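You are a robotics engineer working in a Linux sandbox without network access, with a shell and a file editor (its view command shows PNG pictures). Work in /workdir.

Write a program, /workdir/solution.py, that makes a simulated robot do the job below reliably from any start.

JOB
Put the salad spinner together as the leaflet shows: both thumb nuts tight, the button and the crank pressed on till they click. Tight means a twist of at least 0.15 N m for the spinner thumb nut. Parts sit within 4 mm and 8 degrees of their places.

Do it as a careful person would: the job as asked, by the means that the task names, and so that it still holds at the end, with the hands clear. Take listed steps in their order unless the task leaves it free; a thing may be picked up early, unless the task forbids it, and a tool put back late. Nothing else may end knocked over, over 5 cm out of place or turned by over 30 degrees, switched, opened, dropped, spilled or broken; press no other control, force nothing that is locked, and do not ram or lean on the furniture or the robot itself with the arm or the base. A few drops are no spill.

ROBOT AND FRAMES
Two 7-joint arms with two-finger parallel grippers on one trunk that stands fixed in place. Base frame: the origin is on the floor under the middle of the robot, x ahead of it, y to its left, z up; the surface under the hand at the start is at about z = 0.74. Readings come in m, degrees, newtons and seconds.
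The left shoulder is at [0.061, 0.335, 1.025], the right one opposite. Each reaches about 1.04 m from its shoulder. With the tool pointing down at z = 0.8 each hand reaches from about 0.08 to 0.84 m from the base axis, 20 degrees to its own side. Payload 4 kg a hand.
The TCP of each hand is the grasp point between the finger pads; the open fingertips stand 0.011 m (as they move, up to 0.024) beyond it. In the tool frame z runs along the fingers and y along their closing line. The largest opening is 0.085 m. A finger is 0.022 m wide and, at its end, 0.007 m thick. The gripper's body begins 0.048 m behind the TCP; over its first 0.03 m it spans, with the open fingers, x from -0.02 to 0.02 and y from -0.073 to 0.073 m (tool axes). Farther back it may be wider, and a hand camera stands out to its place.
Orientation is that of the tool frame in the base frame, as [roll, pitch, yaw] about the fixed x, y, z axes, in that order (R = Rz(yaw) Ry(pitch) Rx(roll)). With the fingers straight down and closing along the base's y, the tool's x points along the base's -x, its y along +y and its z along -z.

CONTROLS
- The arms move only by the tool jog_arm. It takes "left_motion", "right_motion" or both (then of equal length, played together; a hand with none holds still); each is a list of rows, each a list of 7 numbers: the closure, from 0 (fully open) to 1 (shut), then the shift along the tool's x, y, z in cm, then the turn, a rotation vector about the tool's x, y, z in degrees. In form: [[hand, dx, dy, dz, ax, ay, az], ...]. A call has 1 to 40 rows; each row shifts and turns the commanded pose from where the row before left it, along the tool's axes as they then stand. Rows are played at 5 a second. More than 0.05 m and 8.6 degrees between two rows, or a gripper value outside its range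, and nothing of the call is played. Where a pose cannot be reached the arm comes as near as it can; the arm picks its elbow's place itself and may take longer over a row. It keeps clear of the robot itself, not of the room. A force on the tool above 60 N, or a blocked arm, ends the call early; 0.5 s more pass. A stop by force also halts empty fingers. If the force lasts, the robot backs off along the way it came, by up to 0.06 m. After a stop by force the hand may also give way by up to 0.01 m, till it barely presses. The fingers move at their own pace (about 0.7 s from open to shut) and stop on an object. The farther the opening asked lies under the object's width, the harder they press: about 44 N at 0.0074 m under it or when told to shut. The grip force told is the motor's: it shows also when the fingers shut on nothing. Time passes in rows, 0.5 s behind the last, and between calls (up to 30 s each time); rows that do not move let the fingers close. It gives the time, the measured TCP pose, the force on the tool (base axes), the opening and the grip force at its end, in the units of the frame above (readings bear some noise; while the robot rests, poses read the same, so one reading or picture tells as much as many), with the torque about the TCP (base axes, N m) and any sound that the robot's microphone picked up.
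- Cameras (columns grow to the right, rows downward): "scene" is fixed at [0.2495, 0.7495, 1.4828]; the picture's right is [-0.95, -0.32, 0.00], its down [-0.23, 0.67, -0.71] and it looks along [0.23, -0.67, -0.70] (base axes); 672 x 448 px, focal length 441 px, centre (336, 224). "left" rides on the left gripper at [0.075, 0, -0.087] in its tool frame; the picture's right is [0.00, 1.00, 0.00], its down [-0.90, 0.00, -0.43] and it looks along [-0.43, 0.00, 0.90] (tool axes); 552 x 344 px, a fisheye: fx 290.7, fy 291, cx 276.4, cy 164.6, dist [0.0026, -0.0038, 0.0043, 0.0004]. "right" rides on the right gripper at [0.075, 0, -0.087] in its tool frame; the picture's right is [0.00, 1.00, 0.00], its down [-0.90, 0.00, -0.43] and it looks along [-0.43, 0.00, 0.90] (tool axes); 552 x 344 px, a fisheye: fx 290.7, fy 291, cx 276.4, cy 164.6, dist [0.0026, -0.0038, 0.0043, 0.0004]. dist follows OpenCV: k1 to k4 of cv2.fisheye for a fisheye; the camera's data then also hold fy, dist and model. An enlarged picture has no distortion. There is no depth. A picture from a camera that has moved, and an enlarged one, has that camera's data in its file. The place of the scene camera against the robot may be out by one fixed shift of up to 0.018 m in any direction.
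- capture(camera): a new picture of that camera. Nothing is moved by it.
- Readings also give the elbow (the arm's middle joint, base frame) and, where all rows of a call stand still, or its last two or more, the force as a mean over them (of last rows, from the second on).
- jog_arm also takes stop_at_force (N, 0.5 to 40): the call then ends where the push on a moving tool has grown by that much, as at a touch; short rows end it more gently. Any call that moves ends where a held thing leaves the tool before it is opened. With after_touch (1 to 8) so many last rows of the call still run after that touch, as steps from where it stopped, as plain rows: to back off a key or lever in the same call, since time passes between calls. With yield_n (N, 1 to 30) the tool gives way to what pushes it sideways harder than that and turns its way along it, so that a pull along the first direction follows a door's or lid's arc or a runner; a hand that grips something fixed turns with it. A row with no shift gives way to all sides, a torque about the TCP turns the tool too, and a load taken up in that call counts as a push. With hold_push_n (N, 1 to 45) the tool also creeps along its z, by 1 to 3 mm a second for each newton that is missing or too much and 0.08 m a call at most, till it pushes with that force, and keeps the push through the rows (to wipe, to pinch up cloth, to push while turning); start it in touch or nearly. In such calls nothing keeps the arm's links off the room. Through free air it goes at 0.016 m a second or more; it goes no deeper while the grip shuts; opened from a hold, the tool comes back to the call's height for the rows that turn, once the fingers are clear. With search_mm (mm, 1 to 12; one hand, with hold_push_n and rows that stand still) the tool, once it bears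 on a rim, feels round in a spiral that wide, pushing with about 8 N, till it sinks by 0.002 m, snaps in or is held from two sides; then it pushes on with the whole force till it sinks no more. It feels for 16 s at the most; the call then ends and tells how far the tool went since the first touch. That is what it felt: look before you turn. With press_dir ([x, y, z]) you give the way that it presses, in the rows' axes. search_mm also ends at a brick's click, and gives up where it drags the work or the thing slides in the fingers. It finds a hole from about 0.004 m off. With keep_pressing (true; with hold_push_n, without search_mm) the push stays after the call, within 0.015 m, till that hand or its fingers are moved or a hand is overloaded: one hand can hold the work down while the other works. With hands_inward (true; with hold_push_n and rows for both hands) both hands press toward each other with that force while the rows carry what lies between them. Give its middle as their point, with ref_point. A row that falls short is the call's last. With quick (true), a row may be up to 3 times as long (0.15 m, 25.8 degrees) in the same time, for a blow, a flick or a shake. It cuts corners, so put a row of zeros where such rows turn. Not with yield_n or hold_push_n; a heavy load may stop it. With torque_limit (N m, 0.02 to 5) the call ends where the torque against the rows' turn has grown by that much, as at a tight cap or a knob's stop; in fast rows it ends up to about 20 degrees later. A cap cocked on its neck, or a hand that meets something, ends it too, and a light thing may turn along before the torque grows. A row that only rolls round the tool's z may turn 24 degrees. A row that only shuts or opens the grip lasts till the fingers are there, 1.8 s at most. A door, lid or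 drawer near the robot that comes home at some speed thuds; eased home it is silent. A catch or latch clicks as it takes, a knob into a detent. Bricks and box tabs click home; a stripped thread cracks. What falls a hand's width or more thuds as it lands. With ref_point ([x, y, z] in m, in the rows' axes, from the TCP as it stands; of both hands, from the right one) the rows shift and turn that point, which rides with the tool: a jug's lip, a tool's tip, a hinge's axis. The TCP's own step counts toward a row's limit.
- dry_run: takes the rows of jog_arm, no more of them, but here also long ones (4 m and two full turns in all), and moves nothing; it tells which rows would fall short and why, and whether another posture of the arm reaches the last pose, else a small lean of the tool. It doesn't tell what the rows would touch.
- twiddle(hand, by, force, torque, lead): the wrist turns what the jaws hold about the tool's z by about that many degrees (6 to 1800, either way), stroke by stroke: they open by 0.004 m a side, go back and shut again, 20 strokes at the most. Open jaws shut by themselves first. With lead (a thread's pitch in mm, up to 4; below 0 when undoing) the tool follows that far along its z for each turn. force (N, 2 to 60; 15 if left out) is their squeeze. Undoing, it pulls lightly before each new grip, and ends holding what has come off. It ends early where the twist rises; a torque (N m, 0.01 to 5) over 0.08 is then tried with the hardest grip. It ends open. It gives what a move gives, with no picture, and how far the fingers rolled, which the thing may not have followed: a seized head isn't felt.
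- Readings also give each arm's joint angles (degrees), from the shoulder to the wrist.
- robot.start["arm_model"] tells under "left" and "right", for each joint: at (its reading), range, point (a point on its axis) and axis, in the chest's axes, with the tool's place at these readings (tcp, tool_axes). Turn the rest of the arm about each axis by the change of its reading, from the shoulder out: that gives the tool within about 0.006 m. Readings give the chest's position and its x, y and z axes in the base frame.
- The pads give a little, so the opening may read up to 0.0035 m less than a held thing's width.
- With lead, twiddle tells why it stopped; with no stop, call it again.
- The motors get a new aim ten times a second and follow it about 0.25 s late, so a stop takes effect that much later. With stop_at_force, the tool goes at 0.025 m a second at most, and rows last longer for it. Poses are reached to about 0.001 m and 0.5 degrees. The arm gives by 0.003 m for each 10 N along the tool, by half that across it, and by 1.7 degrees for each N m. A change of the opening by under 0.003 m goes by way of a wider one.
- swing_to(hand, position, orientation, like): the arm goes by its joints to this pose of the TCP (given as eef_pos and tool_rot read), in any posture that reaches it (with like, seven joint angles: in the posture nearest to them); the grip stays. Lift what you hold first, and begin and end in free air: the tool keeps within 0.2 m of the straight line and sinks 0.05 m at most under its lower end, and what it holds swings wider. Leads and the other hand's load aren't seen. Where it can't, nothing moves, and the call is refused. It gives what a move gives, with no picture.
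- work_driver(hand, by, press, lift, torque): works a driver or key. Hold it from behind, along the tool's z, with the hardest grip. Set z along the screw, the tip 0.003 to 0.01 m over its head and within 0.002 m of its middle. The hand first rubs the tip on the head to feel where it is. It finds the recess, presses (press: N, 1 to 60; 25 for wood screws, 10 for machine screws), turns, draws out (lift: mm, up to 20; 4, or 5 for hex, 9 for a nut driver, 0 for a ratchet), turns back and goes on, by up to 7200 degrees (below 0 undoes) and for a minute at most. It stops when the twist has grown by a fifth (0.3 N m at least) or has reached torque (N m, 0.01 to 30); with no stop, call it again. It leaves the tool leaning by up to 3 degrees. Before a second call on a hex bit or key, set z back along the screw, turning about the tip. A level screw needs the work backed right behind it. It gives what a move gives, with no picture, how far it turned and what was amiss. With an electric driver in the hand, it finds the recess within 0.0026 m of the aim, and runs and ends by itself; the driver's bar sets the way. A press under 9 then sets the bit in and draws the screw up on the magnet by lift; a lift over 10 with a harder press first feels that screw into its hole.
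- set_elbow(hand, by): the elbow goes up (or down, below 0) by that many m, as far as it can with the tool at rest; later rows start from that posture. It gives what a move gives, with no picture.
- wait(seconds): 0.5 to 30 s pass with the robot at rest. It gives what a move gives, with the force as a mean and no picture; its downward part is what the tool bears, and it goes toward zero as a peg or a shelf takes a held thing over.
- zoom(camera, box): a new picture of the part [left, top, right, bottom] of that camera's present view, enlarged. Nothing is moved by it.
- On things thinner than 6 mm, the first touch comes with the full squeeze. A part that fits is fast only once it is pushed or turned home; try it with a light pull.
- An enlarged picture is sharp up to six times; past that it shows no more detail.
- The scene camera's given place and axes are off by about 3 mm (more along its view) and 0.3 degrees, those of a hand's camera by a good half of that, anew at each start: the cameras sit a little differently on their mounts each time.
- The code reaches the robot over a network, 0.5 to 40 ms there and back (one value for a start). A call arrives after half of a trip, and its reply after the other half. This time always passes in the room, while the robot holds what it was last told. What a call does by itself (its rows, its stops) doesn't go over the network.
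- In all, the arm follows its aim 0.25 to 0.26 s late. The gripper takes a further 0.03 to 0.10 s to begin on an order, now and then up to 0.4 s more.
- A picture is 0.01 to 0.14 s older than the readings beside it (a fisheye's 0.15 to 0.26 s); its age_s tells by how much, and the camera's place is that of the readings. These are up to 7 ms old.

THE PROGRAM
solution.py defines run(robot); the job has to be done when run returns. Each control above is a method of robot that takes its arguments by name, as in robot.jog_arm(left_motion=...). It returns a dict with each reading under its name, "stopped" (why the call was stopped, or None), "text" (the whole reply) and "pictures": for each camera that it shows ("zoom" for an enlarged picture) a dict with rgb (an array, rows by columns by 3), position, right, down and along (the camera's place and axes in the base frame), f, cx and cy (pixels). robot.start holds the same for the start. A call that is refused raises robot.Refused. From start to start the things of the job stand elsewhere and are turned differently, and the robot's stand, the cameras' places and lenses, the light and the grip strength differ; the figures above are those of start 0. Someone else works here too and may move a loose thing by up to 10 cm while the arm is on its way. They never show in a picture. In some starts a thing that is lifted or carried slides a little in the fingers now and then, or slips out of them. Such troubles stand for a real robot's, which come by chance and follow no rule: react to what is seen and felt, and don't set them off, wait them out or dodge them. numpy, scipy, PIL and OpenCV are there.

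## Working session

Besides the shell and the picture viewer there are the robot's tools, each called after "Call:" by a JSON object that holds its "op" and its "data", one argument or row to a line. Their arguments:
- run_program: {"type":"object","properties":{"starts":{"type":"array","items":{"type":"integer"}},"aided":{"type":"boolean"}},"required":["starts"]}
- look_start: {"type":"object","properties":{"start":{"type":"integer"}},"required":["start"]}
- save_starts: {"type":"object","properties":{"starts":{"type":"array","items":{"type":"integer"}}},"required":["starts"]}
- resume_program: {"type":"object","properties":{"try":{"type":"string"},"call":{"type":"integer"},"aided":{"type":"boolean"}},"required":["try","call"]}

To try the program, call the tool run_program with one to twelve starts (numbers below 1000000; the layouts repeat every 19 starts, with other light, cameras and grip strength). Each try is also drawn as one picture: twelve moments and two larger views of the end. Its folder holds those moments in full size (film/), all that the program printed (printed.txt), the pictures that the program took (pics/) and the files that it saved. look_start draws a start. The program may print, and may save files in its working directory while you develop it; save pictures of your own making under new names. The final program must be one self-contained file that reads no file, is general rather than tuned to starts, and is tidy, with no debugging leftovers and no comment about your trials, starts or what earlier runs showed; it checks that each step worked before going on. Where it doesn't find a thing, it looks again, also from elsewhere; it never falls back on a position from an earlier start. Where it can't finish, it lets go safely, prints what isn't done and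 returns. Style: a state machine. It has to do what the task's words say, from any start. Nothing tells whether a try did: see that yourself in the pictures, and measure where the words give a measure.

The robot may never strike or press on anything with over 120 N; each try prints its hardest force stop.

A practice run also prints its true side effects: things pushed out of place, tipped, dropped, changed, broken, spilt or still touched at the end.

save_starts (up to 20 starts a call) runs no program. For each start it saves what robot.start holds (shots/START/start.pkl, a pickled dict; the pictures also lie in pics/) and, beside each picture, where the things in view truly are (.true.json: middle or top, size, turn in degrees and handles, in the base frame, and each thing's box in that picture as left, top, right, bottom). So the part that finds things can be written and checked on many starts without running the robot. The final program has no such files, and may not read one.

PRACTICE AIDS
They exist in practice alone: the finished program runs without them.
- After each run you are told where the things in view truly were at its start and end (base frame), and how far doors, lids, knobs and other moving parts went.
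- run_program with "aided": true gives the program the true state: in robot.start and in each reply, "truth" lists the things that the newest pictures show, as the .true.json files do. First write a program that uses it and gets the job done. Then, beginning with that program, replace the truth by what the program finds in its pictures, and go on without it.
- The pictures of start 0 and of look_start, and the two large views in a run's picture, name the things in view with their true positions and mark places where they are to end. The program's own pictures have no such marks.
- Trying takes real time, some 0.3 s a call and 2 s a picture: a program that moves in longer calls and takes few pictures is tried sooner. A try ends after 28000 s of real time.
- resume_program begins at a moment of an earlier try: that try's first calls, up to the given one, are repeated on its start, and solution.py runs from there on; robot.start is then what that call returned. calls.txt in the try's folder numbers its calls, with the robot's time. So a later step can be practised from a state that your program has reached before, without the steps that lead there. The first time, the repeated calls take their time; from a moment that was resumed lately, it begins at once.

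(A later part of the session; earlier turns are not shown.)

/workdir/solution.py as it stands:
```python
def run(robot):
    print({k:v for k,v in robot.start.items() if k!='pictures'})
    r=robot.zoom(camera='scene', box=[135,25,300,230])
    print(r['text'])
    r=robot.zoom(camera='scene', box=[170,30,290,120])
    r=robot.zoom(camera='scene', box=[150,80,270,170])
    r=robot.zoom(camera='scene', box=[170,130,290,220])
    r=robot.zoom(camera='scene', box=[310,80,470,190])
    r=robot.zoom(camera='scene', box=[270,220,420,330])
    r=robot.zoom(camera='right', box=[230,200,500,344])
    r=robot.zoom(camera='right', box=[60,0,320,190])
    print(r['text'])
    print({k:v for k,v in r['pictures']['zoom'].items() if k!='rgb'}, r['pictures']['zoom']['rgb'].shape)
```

View /workdir/sheet0.png

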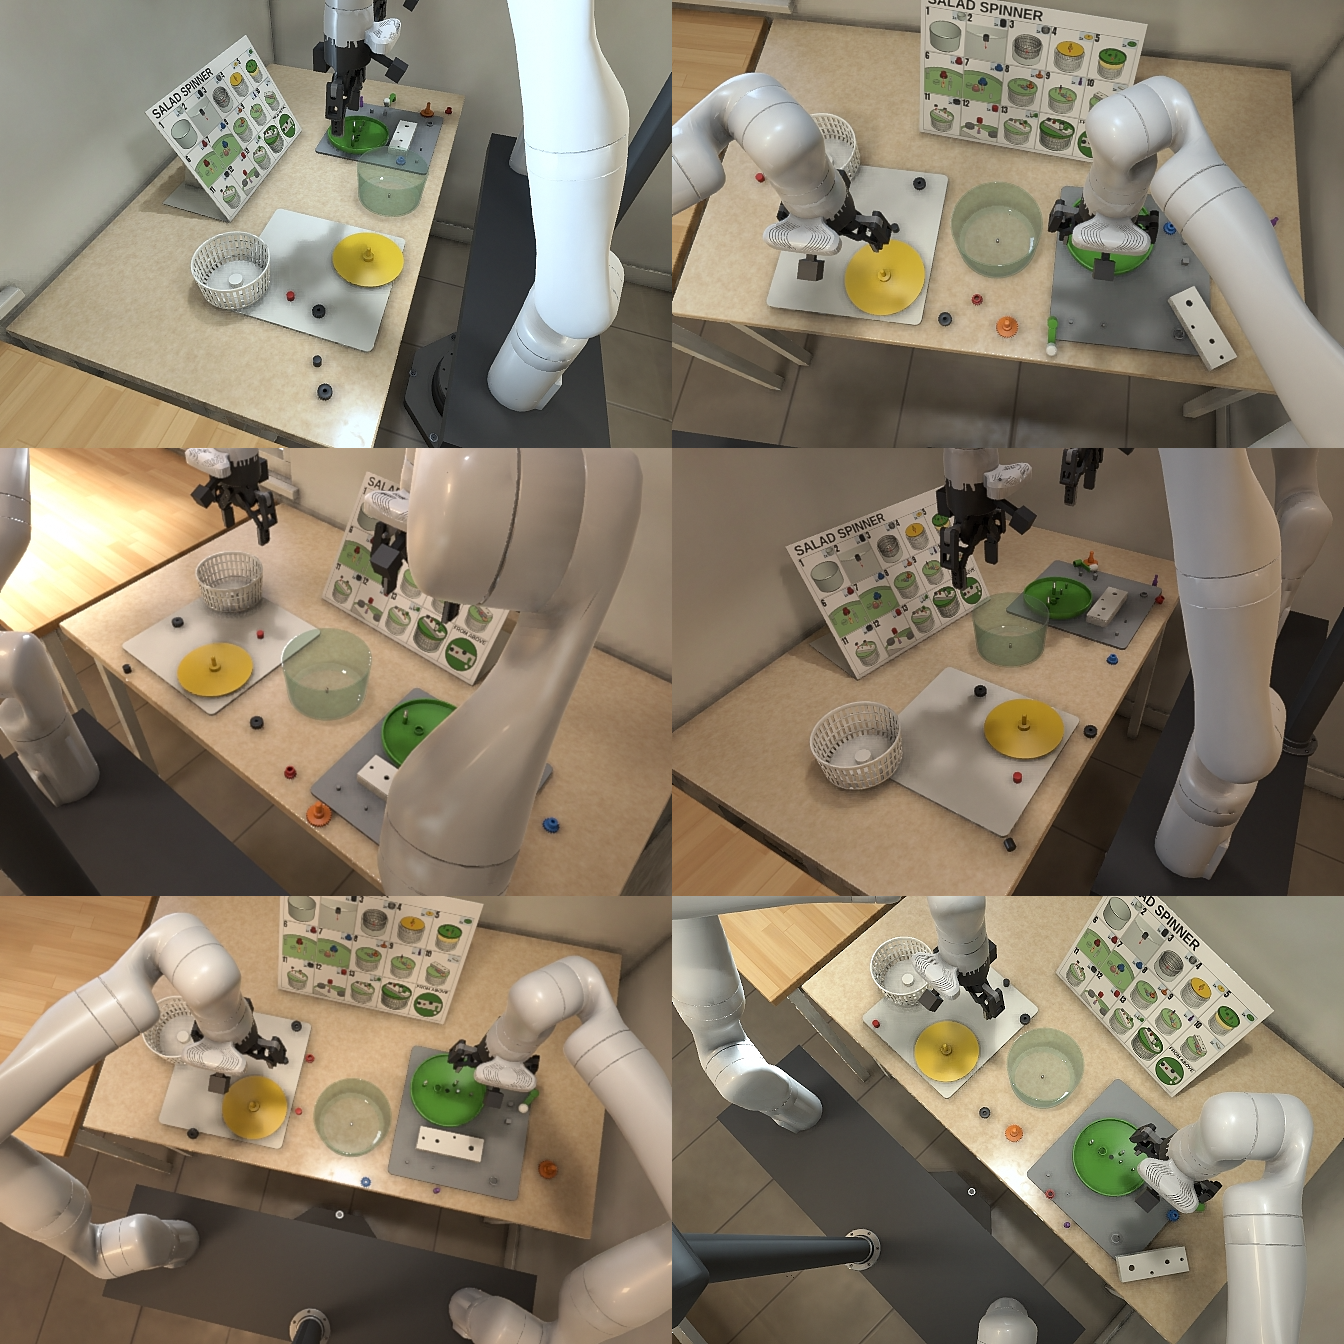

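View /workdir/sheet1.png

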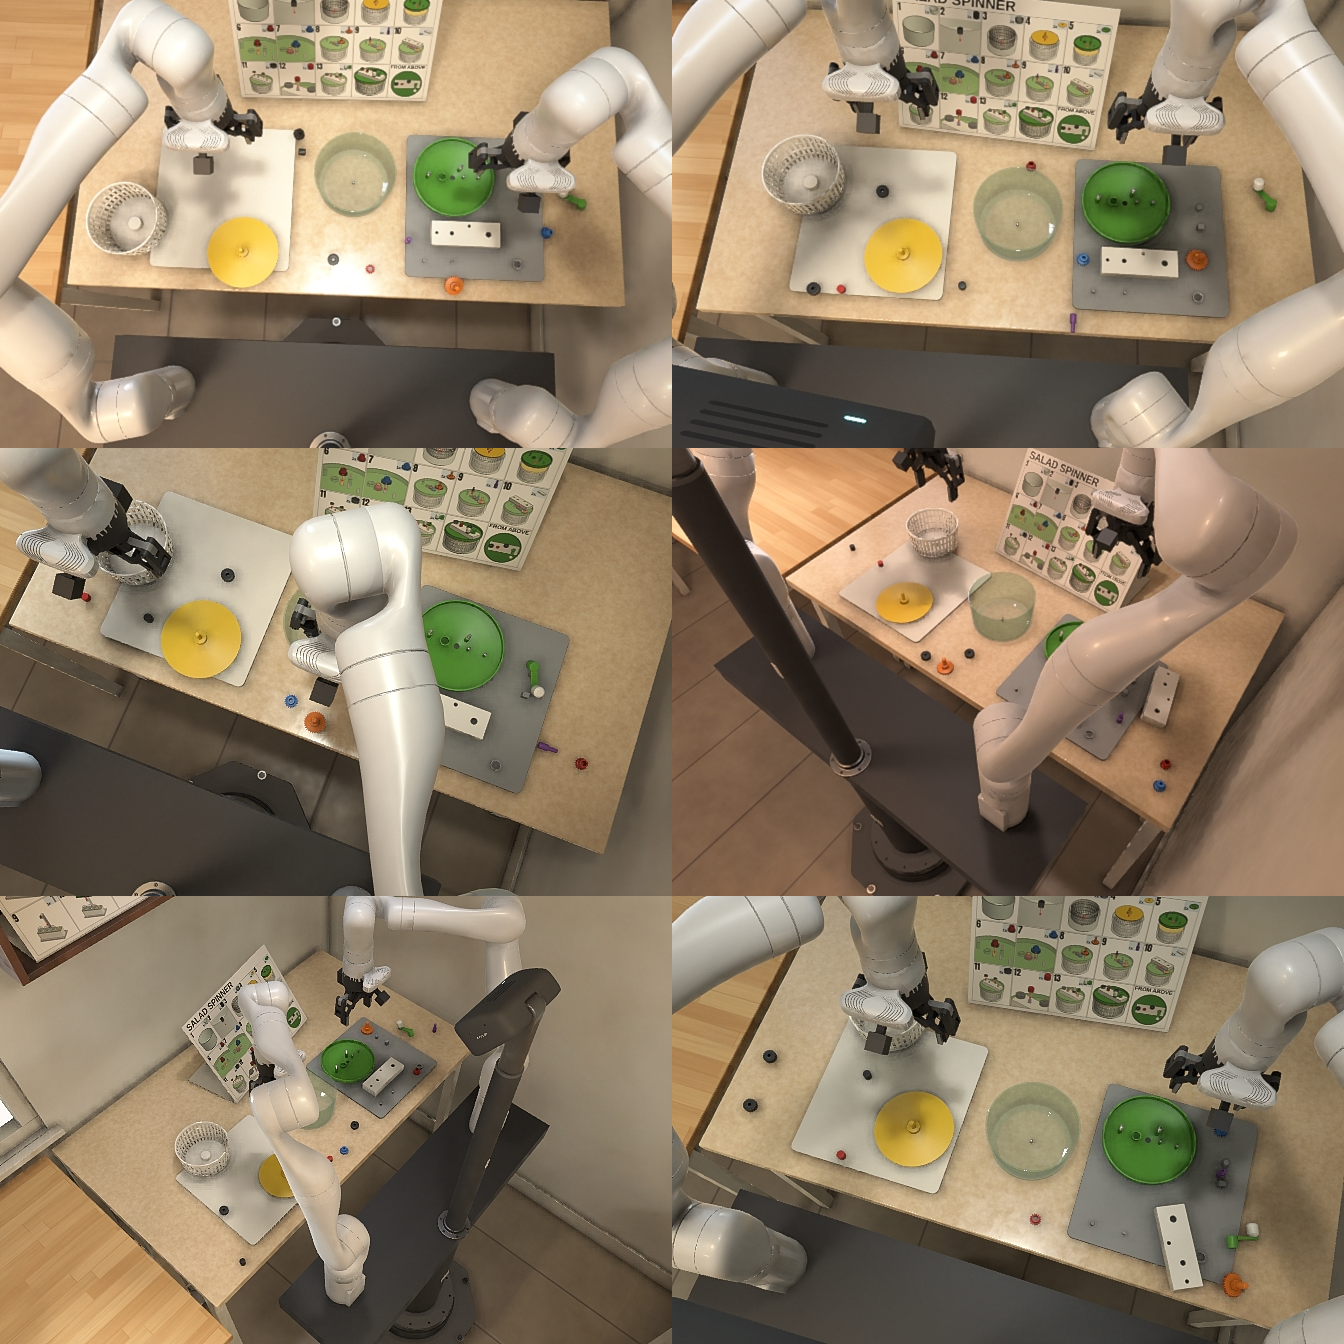

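View /workdir/sheet2.png

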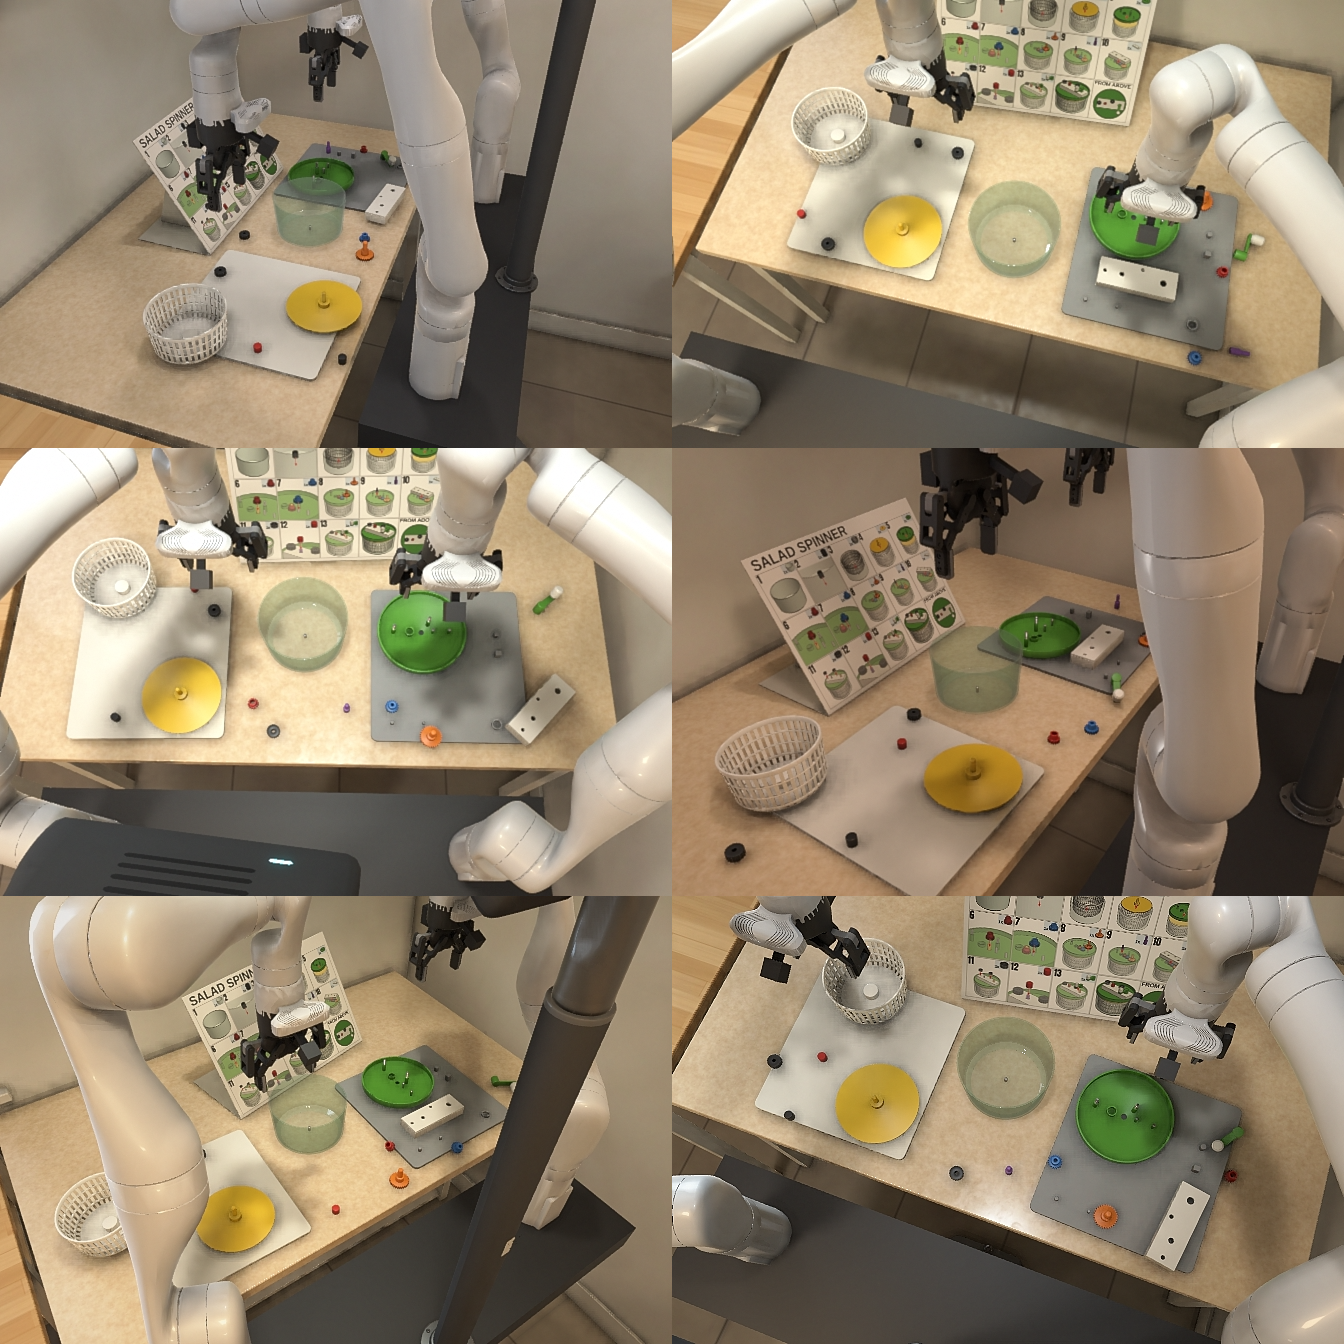

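```bash
mkdir -p /workdir/dev; cd /workdir; cat > dev/base0.py <<'EOF'
import numpy as np, cv2, pickle, time
from scipy.spatial.transform import Rotation as Rot
np.set_printoptions(precision=4,suppress=True,linewidth=200)
def rz(d): return Rot.from_euler('z',d,degrees=True).as_matrix()
def ry(d): return Rot.from_euler('y',d,degrees=True).as_matrix()
def rx(d): return Rot.from_euler('x',d,degrees=True).as_matrix()
DOWN=np.diag([-1.,1,-1])
class Bot:
    def __init__(s,robot):
        s.r=robot; s.last=robot.start; s.g={'left':0.,'right':0.}; s.truth=robot.start.get('truth')
    def upd(s,r):
        if 'left_eef_pos' in r: s.last=r
        if 'truth' in r: s.truth=r['truth']
        return r
    def pose(s,h):
        return np.array(s.last[h+'_eef_pos']),Rot.from_euler('xyz',s.last[h+'_tool_rot'],degrees=True).as_matrix()
    def rows(s,h,way,step=0.04,ang=8):
        p,R=s.pose(h); out=[]
        for q,Q in way:
            q=np.array(q,float); Q=R if Q is None else Q
            rv=Rot.from_matrix(R.T@Q).as_rotvec()
            n=max(1,int(np.ceil(max(np.linalg.norm(q-p)/step,np.degrees(np.linalg.norm(rv))/ang))))
            d=(q-p)/n
            for i in range(n):
                out.append([s.g[h],*(R.T@d*100),*np.degrees(rv/n)]); R=R@Rot.from_rotvec(rv/n).as_matrix()
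            p=q
        return [[float(x) for x in r] for r in out]
    def go(s,h,p,R=None,step=0.04,**k):
        rows=s.rows(h,[(p,R)],step)
        for i in range(0,len(rows),40): r=s.upd(s.r.jog_arm(**{h+'_motion':rows[i:i+40]},**k))
        return r
    def grip(s,h,g):
        s.g[h]=g
        return s.upd(s.r.jog_arm(**{h+'_motion':[[g,0,0,0,0,0,0]]}))
    def T(s,name,i=0):
        return [t for t in s.truth if t['name']==name][i]
CAMP=np.array([.075,0,-.087])
CAMR=np.array([[0,1,0],[-.902,0,-.4315],[-.4315,0,.902]]).T
def cam_pose(target,dist,yaw=0,lean=0):
    """tool pose whose camera looks at target; lean = view direction from the vertical"""
    R=rz(yaw)@ry(-(lean-25.56))@DOWN
    a=R@CAMR[:,2]
    return np.array(target)-a*dist-R@CAMP,R
EOF
cat > dev/t1.py <<'EOF'
def run(robot):
    b=Bot(robot)
    t=time.time()
    r=b.go('left',[.4,.35,1.06]); print(r['text'],r.keys(),r['pictures'].keys(),time.time()-t)
    p,R=cam_pose([.84,-.03,.88],.42,0,55)
    r=b.go('right',p,R); print(p,r['text'],time.time()-t)
    r=robot.capture(camera='right');print(r['text'],r.keys(),time.time()-t)
    for y in (20,120,220):
        for x in (100,220,340):
            robot.zoom(camera='right',box=[x,y-15,x+130,y+115])
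    print(time.time()-t)
EOF
cat dev/base0.py dev/t1.py > solution.py
```

```text
(no output)
```

Call:
{"op": "run_program", "data": {
  "starts": [0],
  "aided": true
}}

```text
start 0: the program ran to its end; ended at 5 s after 12 calls; force stops 0; side effects: none; picture: runs/003_start0/film.png
truly, at the start (base frame, m): spinner bowl middle [0.384, -0.075, 0.79], turned 1.0 degrees; pivot bush middle [0.398, 0.403, 0.748], turned 71.0 degrees; spinner basket middle [0.615, 0.295, 0.787], turned 162.0 degrees; drive disc middle [0.377, 0.146, 0.769], turned 10.0 degrees; spinner lid middle [0.531, -0.295, 0.771], turned -90.0 degrees; red pinion middle [0.304, -0.538, 0.748], turned 22.0 degrees; blue idler gear middle [0.387, -0.219, 0.756], turned 62.0 degrees; orange crank gear middle [0.365, -0.492, 0.768], turned -144.0 degrees; brake plunger middle [0.573, -0.469, 0.766], turned -123.0 degrees; gear cover middle [0.405, -0.321, 0.759], turned -90.0 degrees; spinner thumb nut middle [0.366, 0.451, 0.747], turned 90.0 degrees; spinner thumb nut middle [0.43, 0.308, 0.755], turned -13.0 degrees; brake button middle [0.496, 0.292, 0.755], turned -62.0 degrees; spinner crank middle [0.493, -0.524, 0.757], turned 169.0 degrees; grey salad spinner board middle [0.471, -0.345, 0.752], turned -90.0 degrees; white salad spinner board middle [0.471, 0.205, 0.744], turned -90.0 degrees
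truly, at the end (base frame, m): spinner bowl middle [0.384, -0.075, 0.79], turned 1.0 degrees; pivot bush middle [0.398, 0.403, 0.748], turned 71.0 degrees; spinner basket middle [0.615, 0.295, 0.787], turned 162.0 degrees; drive disc middle [0.377, 0.146, 0.769], turned 10.0 degrees; spinner lid middle [0.531, -0.295, 0.771], turned -90.0 degrees; red pinion middle [0.304, -0.538, 0.748], turned 22.0 degrees; blue idler gear middle [0.387, -0.219, 0.756], turned 62.0 degrees; orange crank gear middle [0.365, -0.492, 0.768], turned -144.0 degrees; brake plunger middle [0.573, -0.469, 0.766], turned -123.0 degrees; gear cover middle [0.405, -0.321, 0.759], turned -90.0 degrees; spinner thumb nut middle [0.366, 0.451, 0.747], turned 90.0 degrees; spinner thumb nut middle [0.43, 0.308, 0.755], turned -13.0 degrees; brake button middle [0.496, 0.292, 0.755], turned -62.0 degrees; spinner crank middle [0.493, -0.524, 0.757], turned 169.0 degrees; salad spinner leaflet middle [0.805, -0.077, 0.873], turned -92.0 degrees; white salad spinner board middle [0.471, 0.205, 0.744], turned -90.0 degrees
time: 2.4
left_eef_pos: [0.3997, 0.3495, 1.0608]
left_tool_rot: [-179.9, 0.0, 180.0]
left_force: [-0.5, 0.2, -0.2]
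left_moment: [0.0, 0.02, -0.01]
left_finger_gap: 0.0854
left_gripper_force: 0.1
left_joint angles: [-48.9, 9.2, -52.3, 97.6, 7.4, 76.8, 175.2]
left_elbow: [0.0952, 0.3823, 1.4405]
right_eef_pos: [0.4933, -0.2287, 1.0566]
right_tool_rot: [179.9, 0.1, 180.0]
right_force: [1.0, -0.2, -0.2]
right_moment: [-0.01, 0.02, -0.04]
right_finger_gap: 0.0848
right_gripper_force: 0.0
right_joint angles: [-25.8, 32.6, -67.3, 80.2, 29.9, 86.4, 140.1]
right_elbow: [0.2533, -0.4346, 1.381]
left joints allow a turn about the tool's z of: [0.0, -350.0]
chest position: [-0.0001, 0.0001, 1.0248]
chest axes: [[1.0, 0.0, 0.0], [0.0, 1.0, 0.0], [0.0, 0.0, 1.0]] dict_keys(['stopped', 'text', 'time', 'left_eef_pos', 'left_tool_rot', 'left_force', 'left_moment', 'left_finger_gap', 'left_gripper_force', 'left_joint angles', 'left_elbow', 'right_eef_pos', 'right_tool_rot', 'right_force', 'right_moment', 'right_finger_gap', 'right_gripper_force', 'right_joint angles', 'right_elbow', "left joints allow a turn about the tool's z of", 'chest position', 'chest axes', 'truth', 'pictures']) dict_keys([]) 2.827897071838379
[ 0.604  -0.03    1.0819] time: 5.0
left_eef_pos: [0.3998, 0.3497, 1.0607]
left_tool_rot: [180.0, 0.0, 180.0]
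left_force: [-0.4, -0.5, -0.3]
left_moment: [-0.03, 0.0, -0.01]
left_finger_gap: 0.0854
left_gripper_force: 0.0
left_joint angles: [-48.7, 9.2, -52.1, 97.6, 7.4, 76.8, 175.2]
left_elbow: [0.0952, 0.3823, 1.4405]
right_eef_pos: [0.604, -0.0312, 1.0819]
right_tool_rot: [-179.9, 29.4, -179.9]
right_force: [0.3, 0.1, -0.1]
right_moment: [-0.01, -0.01, -0.02]
right_finger_gap: 0.0848
right_gripper_force: 0.0
right_joint angles: [8.6, 34.9, -53.5, 72.5, 53.8, 71.3, 115.8]
right_elbow: [0.2959, -0.3022, 1.3733]
right joints allow a turn about the tool's z of: [360.0, -60.0]
chest position: [-0.0001, 0.0001, 1.0248]
chest axes: [[1.0, 0.0, 0.0], [0.0, 1.0, 0.0], [0.0, 0.0, 1.0]] 5.621318817138672
taken dict_keys(['stopped', 'text', 'taken', 'truth', 'pictures']) 7.662913799285889
21.977723836898804
```

```bash
cd /workdir; ls runs/003_start0/pics; cat > mont.py <<'EOF'
import sys,cv2,numpy as np
def mont(files,out,cols,scale=1,rot=False):
    ims=[cv2.imread(f) for f in files]
    if rot: ims=[cv2.rotate(i,cv2.ROTATE_180) for i in ims]
    h=max(i.shape[0] for i in ims);w=max(i.shape[1] for i in ims)
    ims=[cv2.putText(cv2.copyMakeBorder(i,0,h-i.shape[0],0,w-i.shape[1],0),f.split('/')[-1][:-4],(4,14),0,.45,(255,0,255),1) for i,f in zip(ims,files)]
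    while len(ims)%cols: ims.append(ims[0]*0)
    m=np.vstack([np.hstack(ims[i:i+cols]) for i in range(0,len(ims),cols)])
    cv2.imwrite(out,cv2.resize(m,None,fx=scale,fy=scale,interpolation=cv2.INTER_AREA))
if __name__=='__main__':
    mont(sys.argv[4:],'m.png',int(sys.argv[1]),float(sys.argv[2]),sys.argv[3]=='r')
EOF
python3 mont.py 3 1 r $(ls -r runs/003_start0/pics/*zoom.png)
```

```text
000_left.json
000_left.png
000_right.json
000_right.png
000_scene.json
000_scene.png
003_right.json
003_right.png
005_zoom.json
005_zoom.png
006_zoom.json
006_zoom.png
007_zoom.json
007_zoom.png
008_zoom.json
008_zoom.png
009_zoom.json
009_zoom.png
010_zoom.json
010_zoom.png
011_zoom.json
011_zoom.png
012_zoom.json
012_zoom.png
013_zoom.json
013_zoom.png
```

View /workdir/m.png

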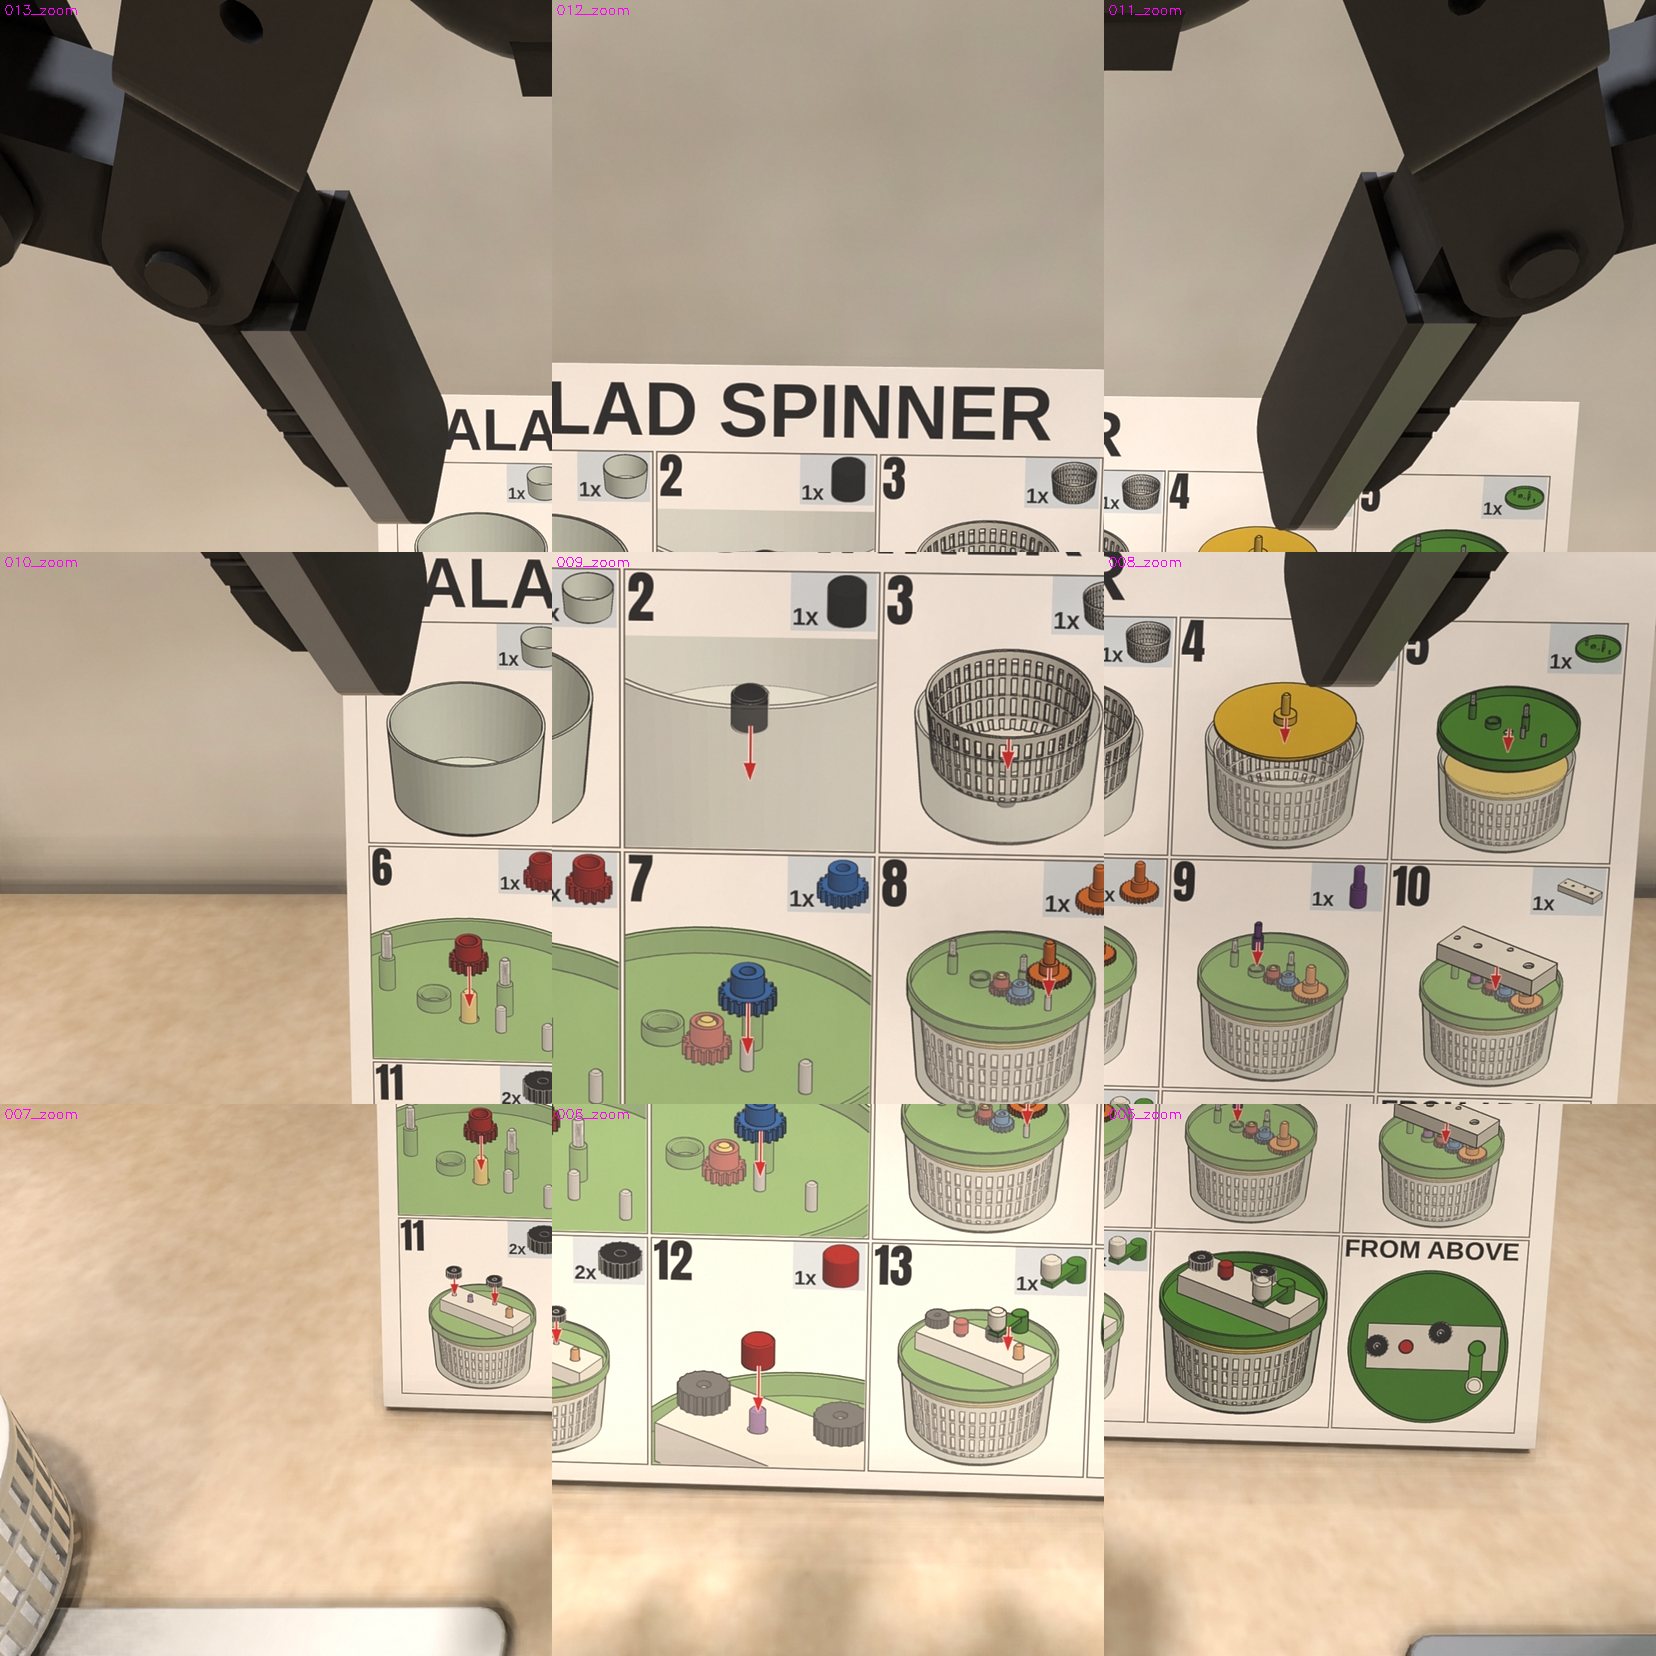

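```bash
cd /workdir; cat >> dev/base0.py <<'EOF'
def proj(pic,P):
    d=np.atleast_2d(P)-np.array(pic['position']); x=d@np.array(pic['right']);y=d@np.array(pic['down']);z=d@np.array(pic['along'])
    if pic.get('model')=='fisheye':
        r=np.hypot(x,y)+1e-12;t=np.arctan2(r,z);k=pic['dist'];t=t*(1+k[0]*t**2+k[1]*t**4+k[2]*t**6+k[3]*t**8)
        return np.c_[pic['cx']+pic['f']*t*x/r,pic['cy']+pic['fy']*t*y/r]
    return np.c_[pic['cx']+pic['f']*x/z,pic['cy']+pic['f']*y/z]
def handcam(b,h):
    p,R=b.pose(h);C=R@CAMR
    return dict(b.r.start['pictures'][h],position=p+R@CAMP,right=C[:,0],down=C[:,1],along=C[:,2])
def zoom_at(b,h,P,size,name=None):
    c=handcam(b,h);u,v=proj(c,P)[0];s=max(46,size/2*c['f']/np.linalg.norm(np.array(P)-c['position']));s=min(s,171)
    u=np.clip(u,s,552-s);v=np.clip(v,s,344-s)
    r=b.upd(b.r.zoom(camera=h,box=[int(u-s),int(v-s),int(u-s)+int(2*s),int(v-s)+int(2*s)]))
    z=r['pictures']['zoom']
    if name: pickle.dump(z,open(name+'.pkl','wb')); cv2.imwrite(name+'.png',z['rgb'][...,::-1])
    return z
EOF
cat > dev/t2.py <<'EOF'
def run(robot):
    b=Bot(robot); T={}
    for t in b.truth: T[t['name']]=t
    def views(h,n,d,size,vs,off=(0,0,0),tag=''):
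        c=np.array(T[n]['centre'])+off
        for yaw,lean in vs:
            p,R=cam_pose(c,d,yaw,lean)
            q,_=b.pose(h)
            if np.linalg.norm(q-p)>.15: b.go(h,[q[0],q[1],max(q[2],.97)]); b.go(h,[p[0],p[1],max(p[2],.97)],R)
            r=b.go(h,p,R)
            if r['stopped']: print(n,r['stopped'])
            zoom_at(b,h,c,size,n.replace(' ','_')+tag+f'_{yaw}_{lean}')
    b.go('left',[.4,.35,1.06])
    V=[(0,0),(0,62)]
    views('right','spinner lid',.22,.2,[(0,0),(0,50)])
    views('right','spinner lid',.19,.07,[(0,0),(0,60)],(0,.035,0),'A')
    views('right','spinner lid',.19,.07,[(0,0),(0,60)],(0,-.03,0),'B')
    views('right','brake plunger',.18,.05,V)
    views('right','spinner crank',.2,.09,V+[(60,62)])
    views('right','orange crank gear',.18,.06,V)
    views('right','red pinion',.18,.05,V)
    views('right','gear cover',.2,.17,V)
    views('right','blue idler gear',.2,.05,[(0,0),(0,55)])
    views('right','grey salad spinner board',.35,.4,[(0,0)])
    views('right','spinner bowl',.25,.24,[(0,0),(0,62)])
    views('right','spinner bowl',.24,.05,[(0,0),(0,30)],(0,0,-.04),'pin')
    b.go('right',[.4,-.3,1.06],DOWN)
    views('left','drive disc',.2,.17,V)
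    views('left','drive disc',.18,.05,V,(0,0,0),'c')
    views('left','pivot bush',.18,.05,V)
    views('left','spinner thumb nut',.18,.05,V)
    views('left','brake button',.18,.05,V)
    views('left','spinner basket',.24,.2,V+[(0,35)])
EOF
cat dev/base0.py dev/t2.py > solution.py
```

```text
(no output)
```

Call:
{"op": "run_program", "data": {
  "starts": [0],
  "aided": true
}}

```text
start 0: the program ran to its end; ended at 125 s after 92 calls; force stops 0; side effects: none; picture: runs/004_start0/film.png
truly, at the start (base frame, m): spinner bowl middle [0.384, -0.075, 0.79], turned 1.0 degrees; pivot bush middle [0.398, 0.403, 0.748], turned 71.0 degrees; spinner basket middle [0.615, 0.295, 0.787], turned 162.0 degrees; drive disc middle [0.377, 0.146, 0.769], turned 10.0 degrees; spinner lid middle [0.531, -0.295, 0.771], turned -90.0 degrees; red pinion middle [0.304, -0.538, 0.748], turned 22.0 degrees; blue idler gear middle [0.387, -0.219, 0.756], turned 62.0 degrees; orange crank gear middle [0.365, -0.492, 0.768], turned -144.0 degrees; brake plunger middle [0.573, -0.469, 0.766], turned -123.0 degrees; gear cover middle [0.405, -0.321, 0.759], turned -90.0 degrees; spinner thumb nut middle [0.366, 0.451, 0.747], turned 90.0 degrees; spinner thumb nut middle [0.43, 0.308, 0.755], turned -13.0 degrees; brake button middle [0.496, 0.292, 0.755], turned -62.0 degrees; spinner crank middle [0.493, -0.524, 0.757], turned 169.0 degrees; grey salad spinner board middle [0.471, -0.345, 0.752], turned -90.0 degrees; white salad spinner board middle [0.471, 0.205, 0.744], turned -90.0 degrees
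truly, at the end (base frame, m): spinner bowl middle [0.384, -0.075, 0.79], turned 1.0 degrees; pivot bush middle [0.398, 0.403, 0.748], turned 71.0 degrees; spinner basket middle [0.615, 0.295, 0.787], turned 162.0 degrees; drive disc middle [0.377, 0.146, 0.769], turned 10.0 degrees; spinner lid middle [0.531, -0.295, 0.771], turned -90.0 degrees; red pinion middle [0.304, -0.538, 0.748], turned 22.0 degrees; blue idler gear middle [0.387, -0.219, 0.756], turned 62.0 degrees; orange crank gear middle [0.365, -0.492, 0.768], turned -144.0 degrees; brake plunger middle [0.573, -0.469, 0.766], turned -123.0 degrees; gear cover middle [0.405, -0.321, 0.759], turned -90.0 degrees; spinner thumb nut middle [0.366, 0.451, 0.747], turned 90.0 degrees; spinner thumb nut middle [0.43, 0.308, 0.755], turned -13.0 degrees; brake button middle [0.496, 0.292, 0.755], turned -62.0 degrees; spinner crank middle [0.493, -0.524, 0.757], turned 169.0 degrees; white salad spinner board middle [0.471, 0.205, 0.744], turned -90.0 degrees; grey salad spinner board middle [0.471, -0.345, 0.752], turned -90.0 degrees
spinner crank stopped in row 1 (right hand): the arm was blocked (upper arm on something outside); the commanded pose is now the measured one
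spinner crank stopped in row 3 (right hand): the arm was blocked; the commanded pose is now the measured one
spinner crank stopped in row 8 (right hand): the arm was blocked (hand on something outside); the commanded pose is now the measured one
```

```bash
cd /workdir/runs/004_start0; ls *.png; cd ../..; R=runs/004_start0; python3 mont.py 3 1 r $R/spinner_lid*.png $R/gear_cover*.png $R/grey*.png; cp m.png m1.png;  python3 mont.py 3 1 r $R/brake_pl*.png $R/orange*.png $R/spinner_crank*.png $R/red*.png ; cp m.png m2.png
```

```text
blue_idler_gear_0_0.png
blue_idler_gear_0_55.png
brake_button_0_0.png
brake_button_0_62.png
brake_plunger_0_0.png
brake_plunger_0_62.png
drive_disc_0_0.png
drive_disc_0_62.png
drive_discc_0_0.png
drive_discc_0_62.png
film.png
gear_cover_0_0.png
gear_cover_0_62.png
grey_salad_spinner_board_0_0.png
orange_crank_gear_0_0.png
orange_crank_gear_0_62.png
pivot_bush_0_0.png
pivot_bush_0_62.png
red_pinion_0_0.png
red_pinion_0_62.png
spinner_basket_0_0.png
spinner_basket_0_35.png
spinner_basket_0_62.png
spinner_bowl_0_0.png
spinner_bowl_0_62.png
spinner_bowlpin_0_0.png
spinner_bowlpin_0_30.png
spinner_crank_0_0.png
spinner_crank_0_62.png
spinner_crank_60_62.png
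spinner_lidA_0_0.png
spinner_lidA_0_60.png
spinner_lidB_0_0.png
spinner_lidB_0_60.png
spinner_lid_0_0.png
spinner_lid_0_50.png
spinner_thumb_nut_0_0.png
spinner_thumb_nut_0_62.png
```

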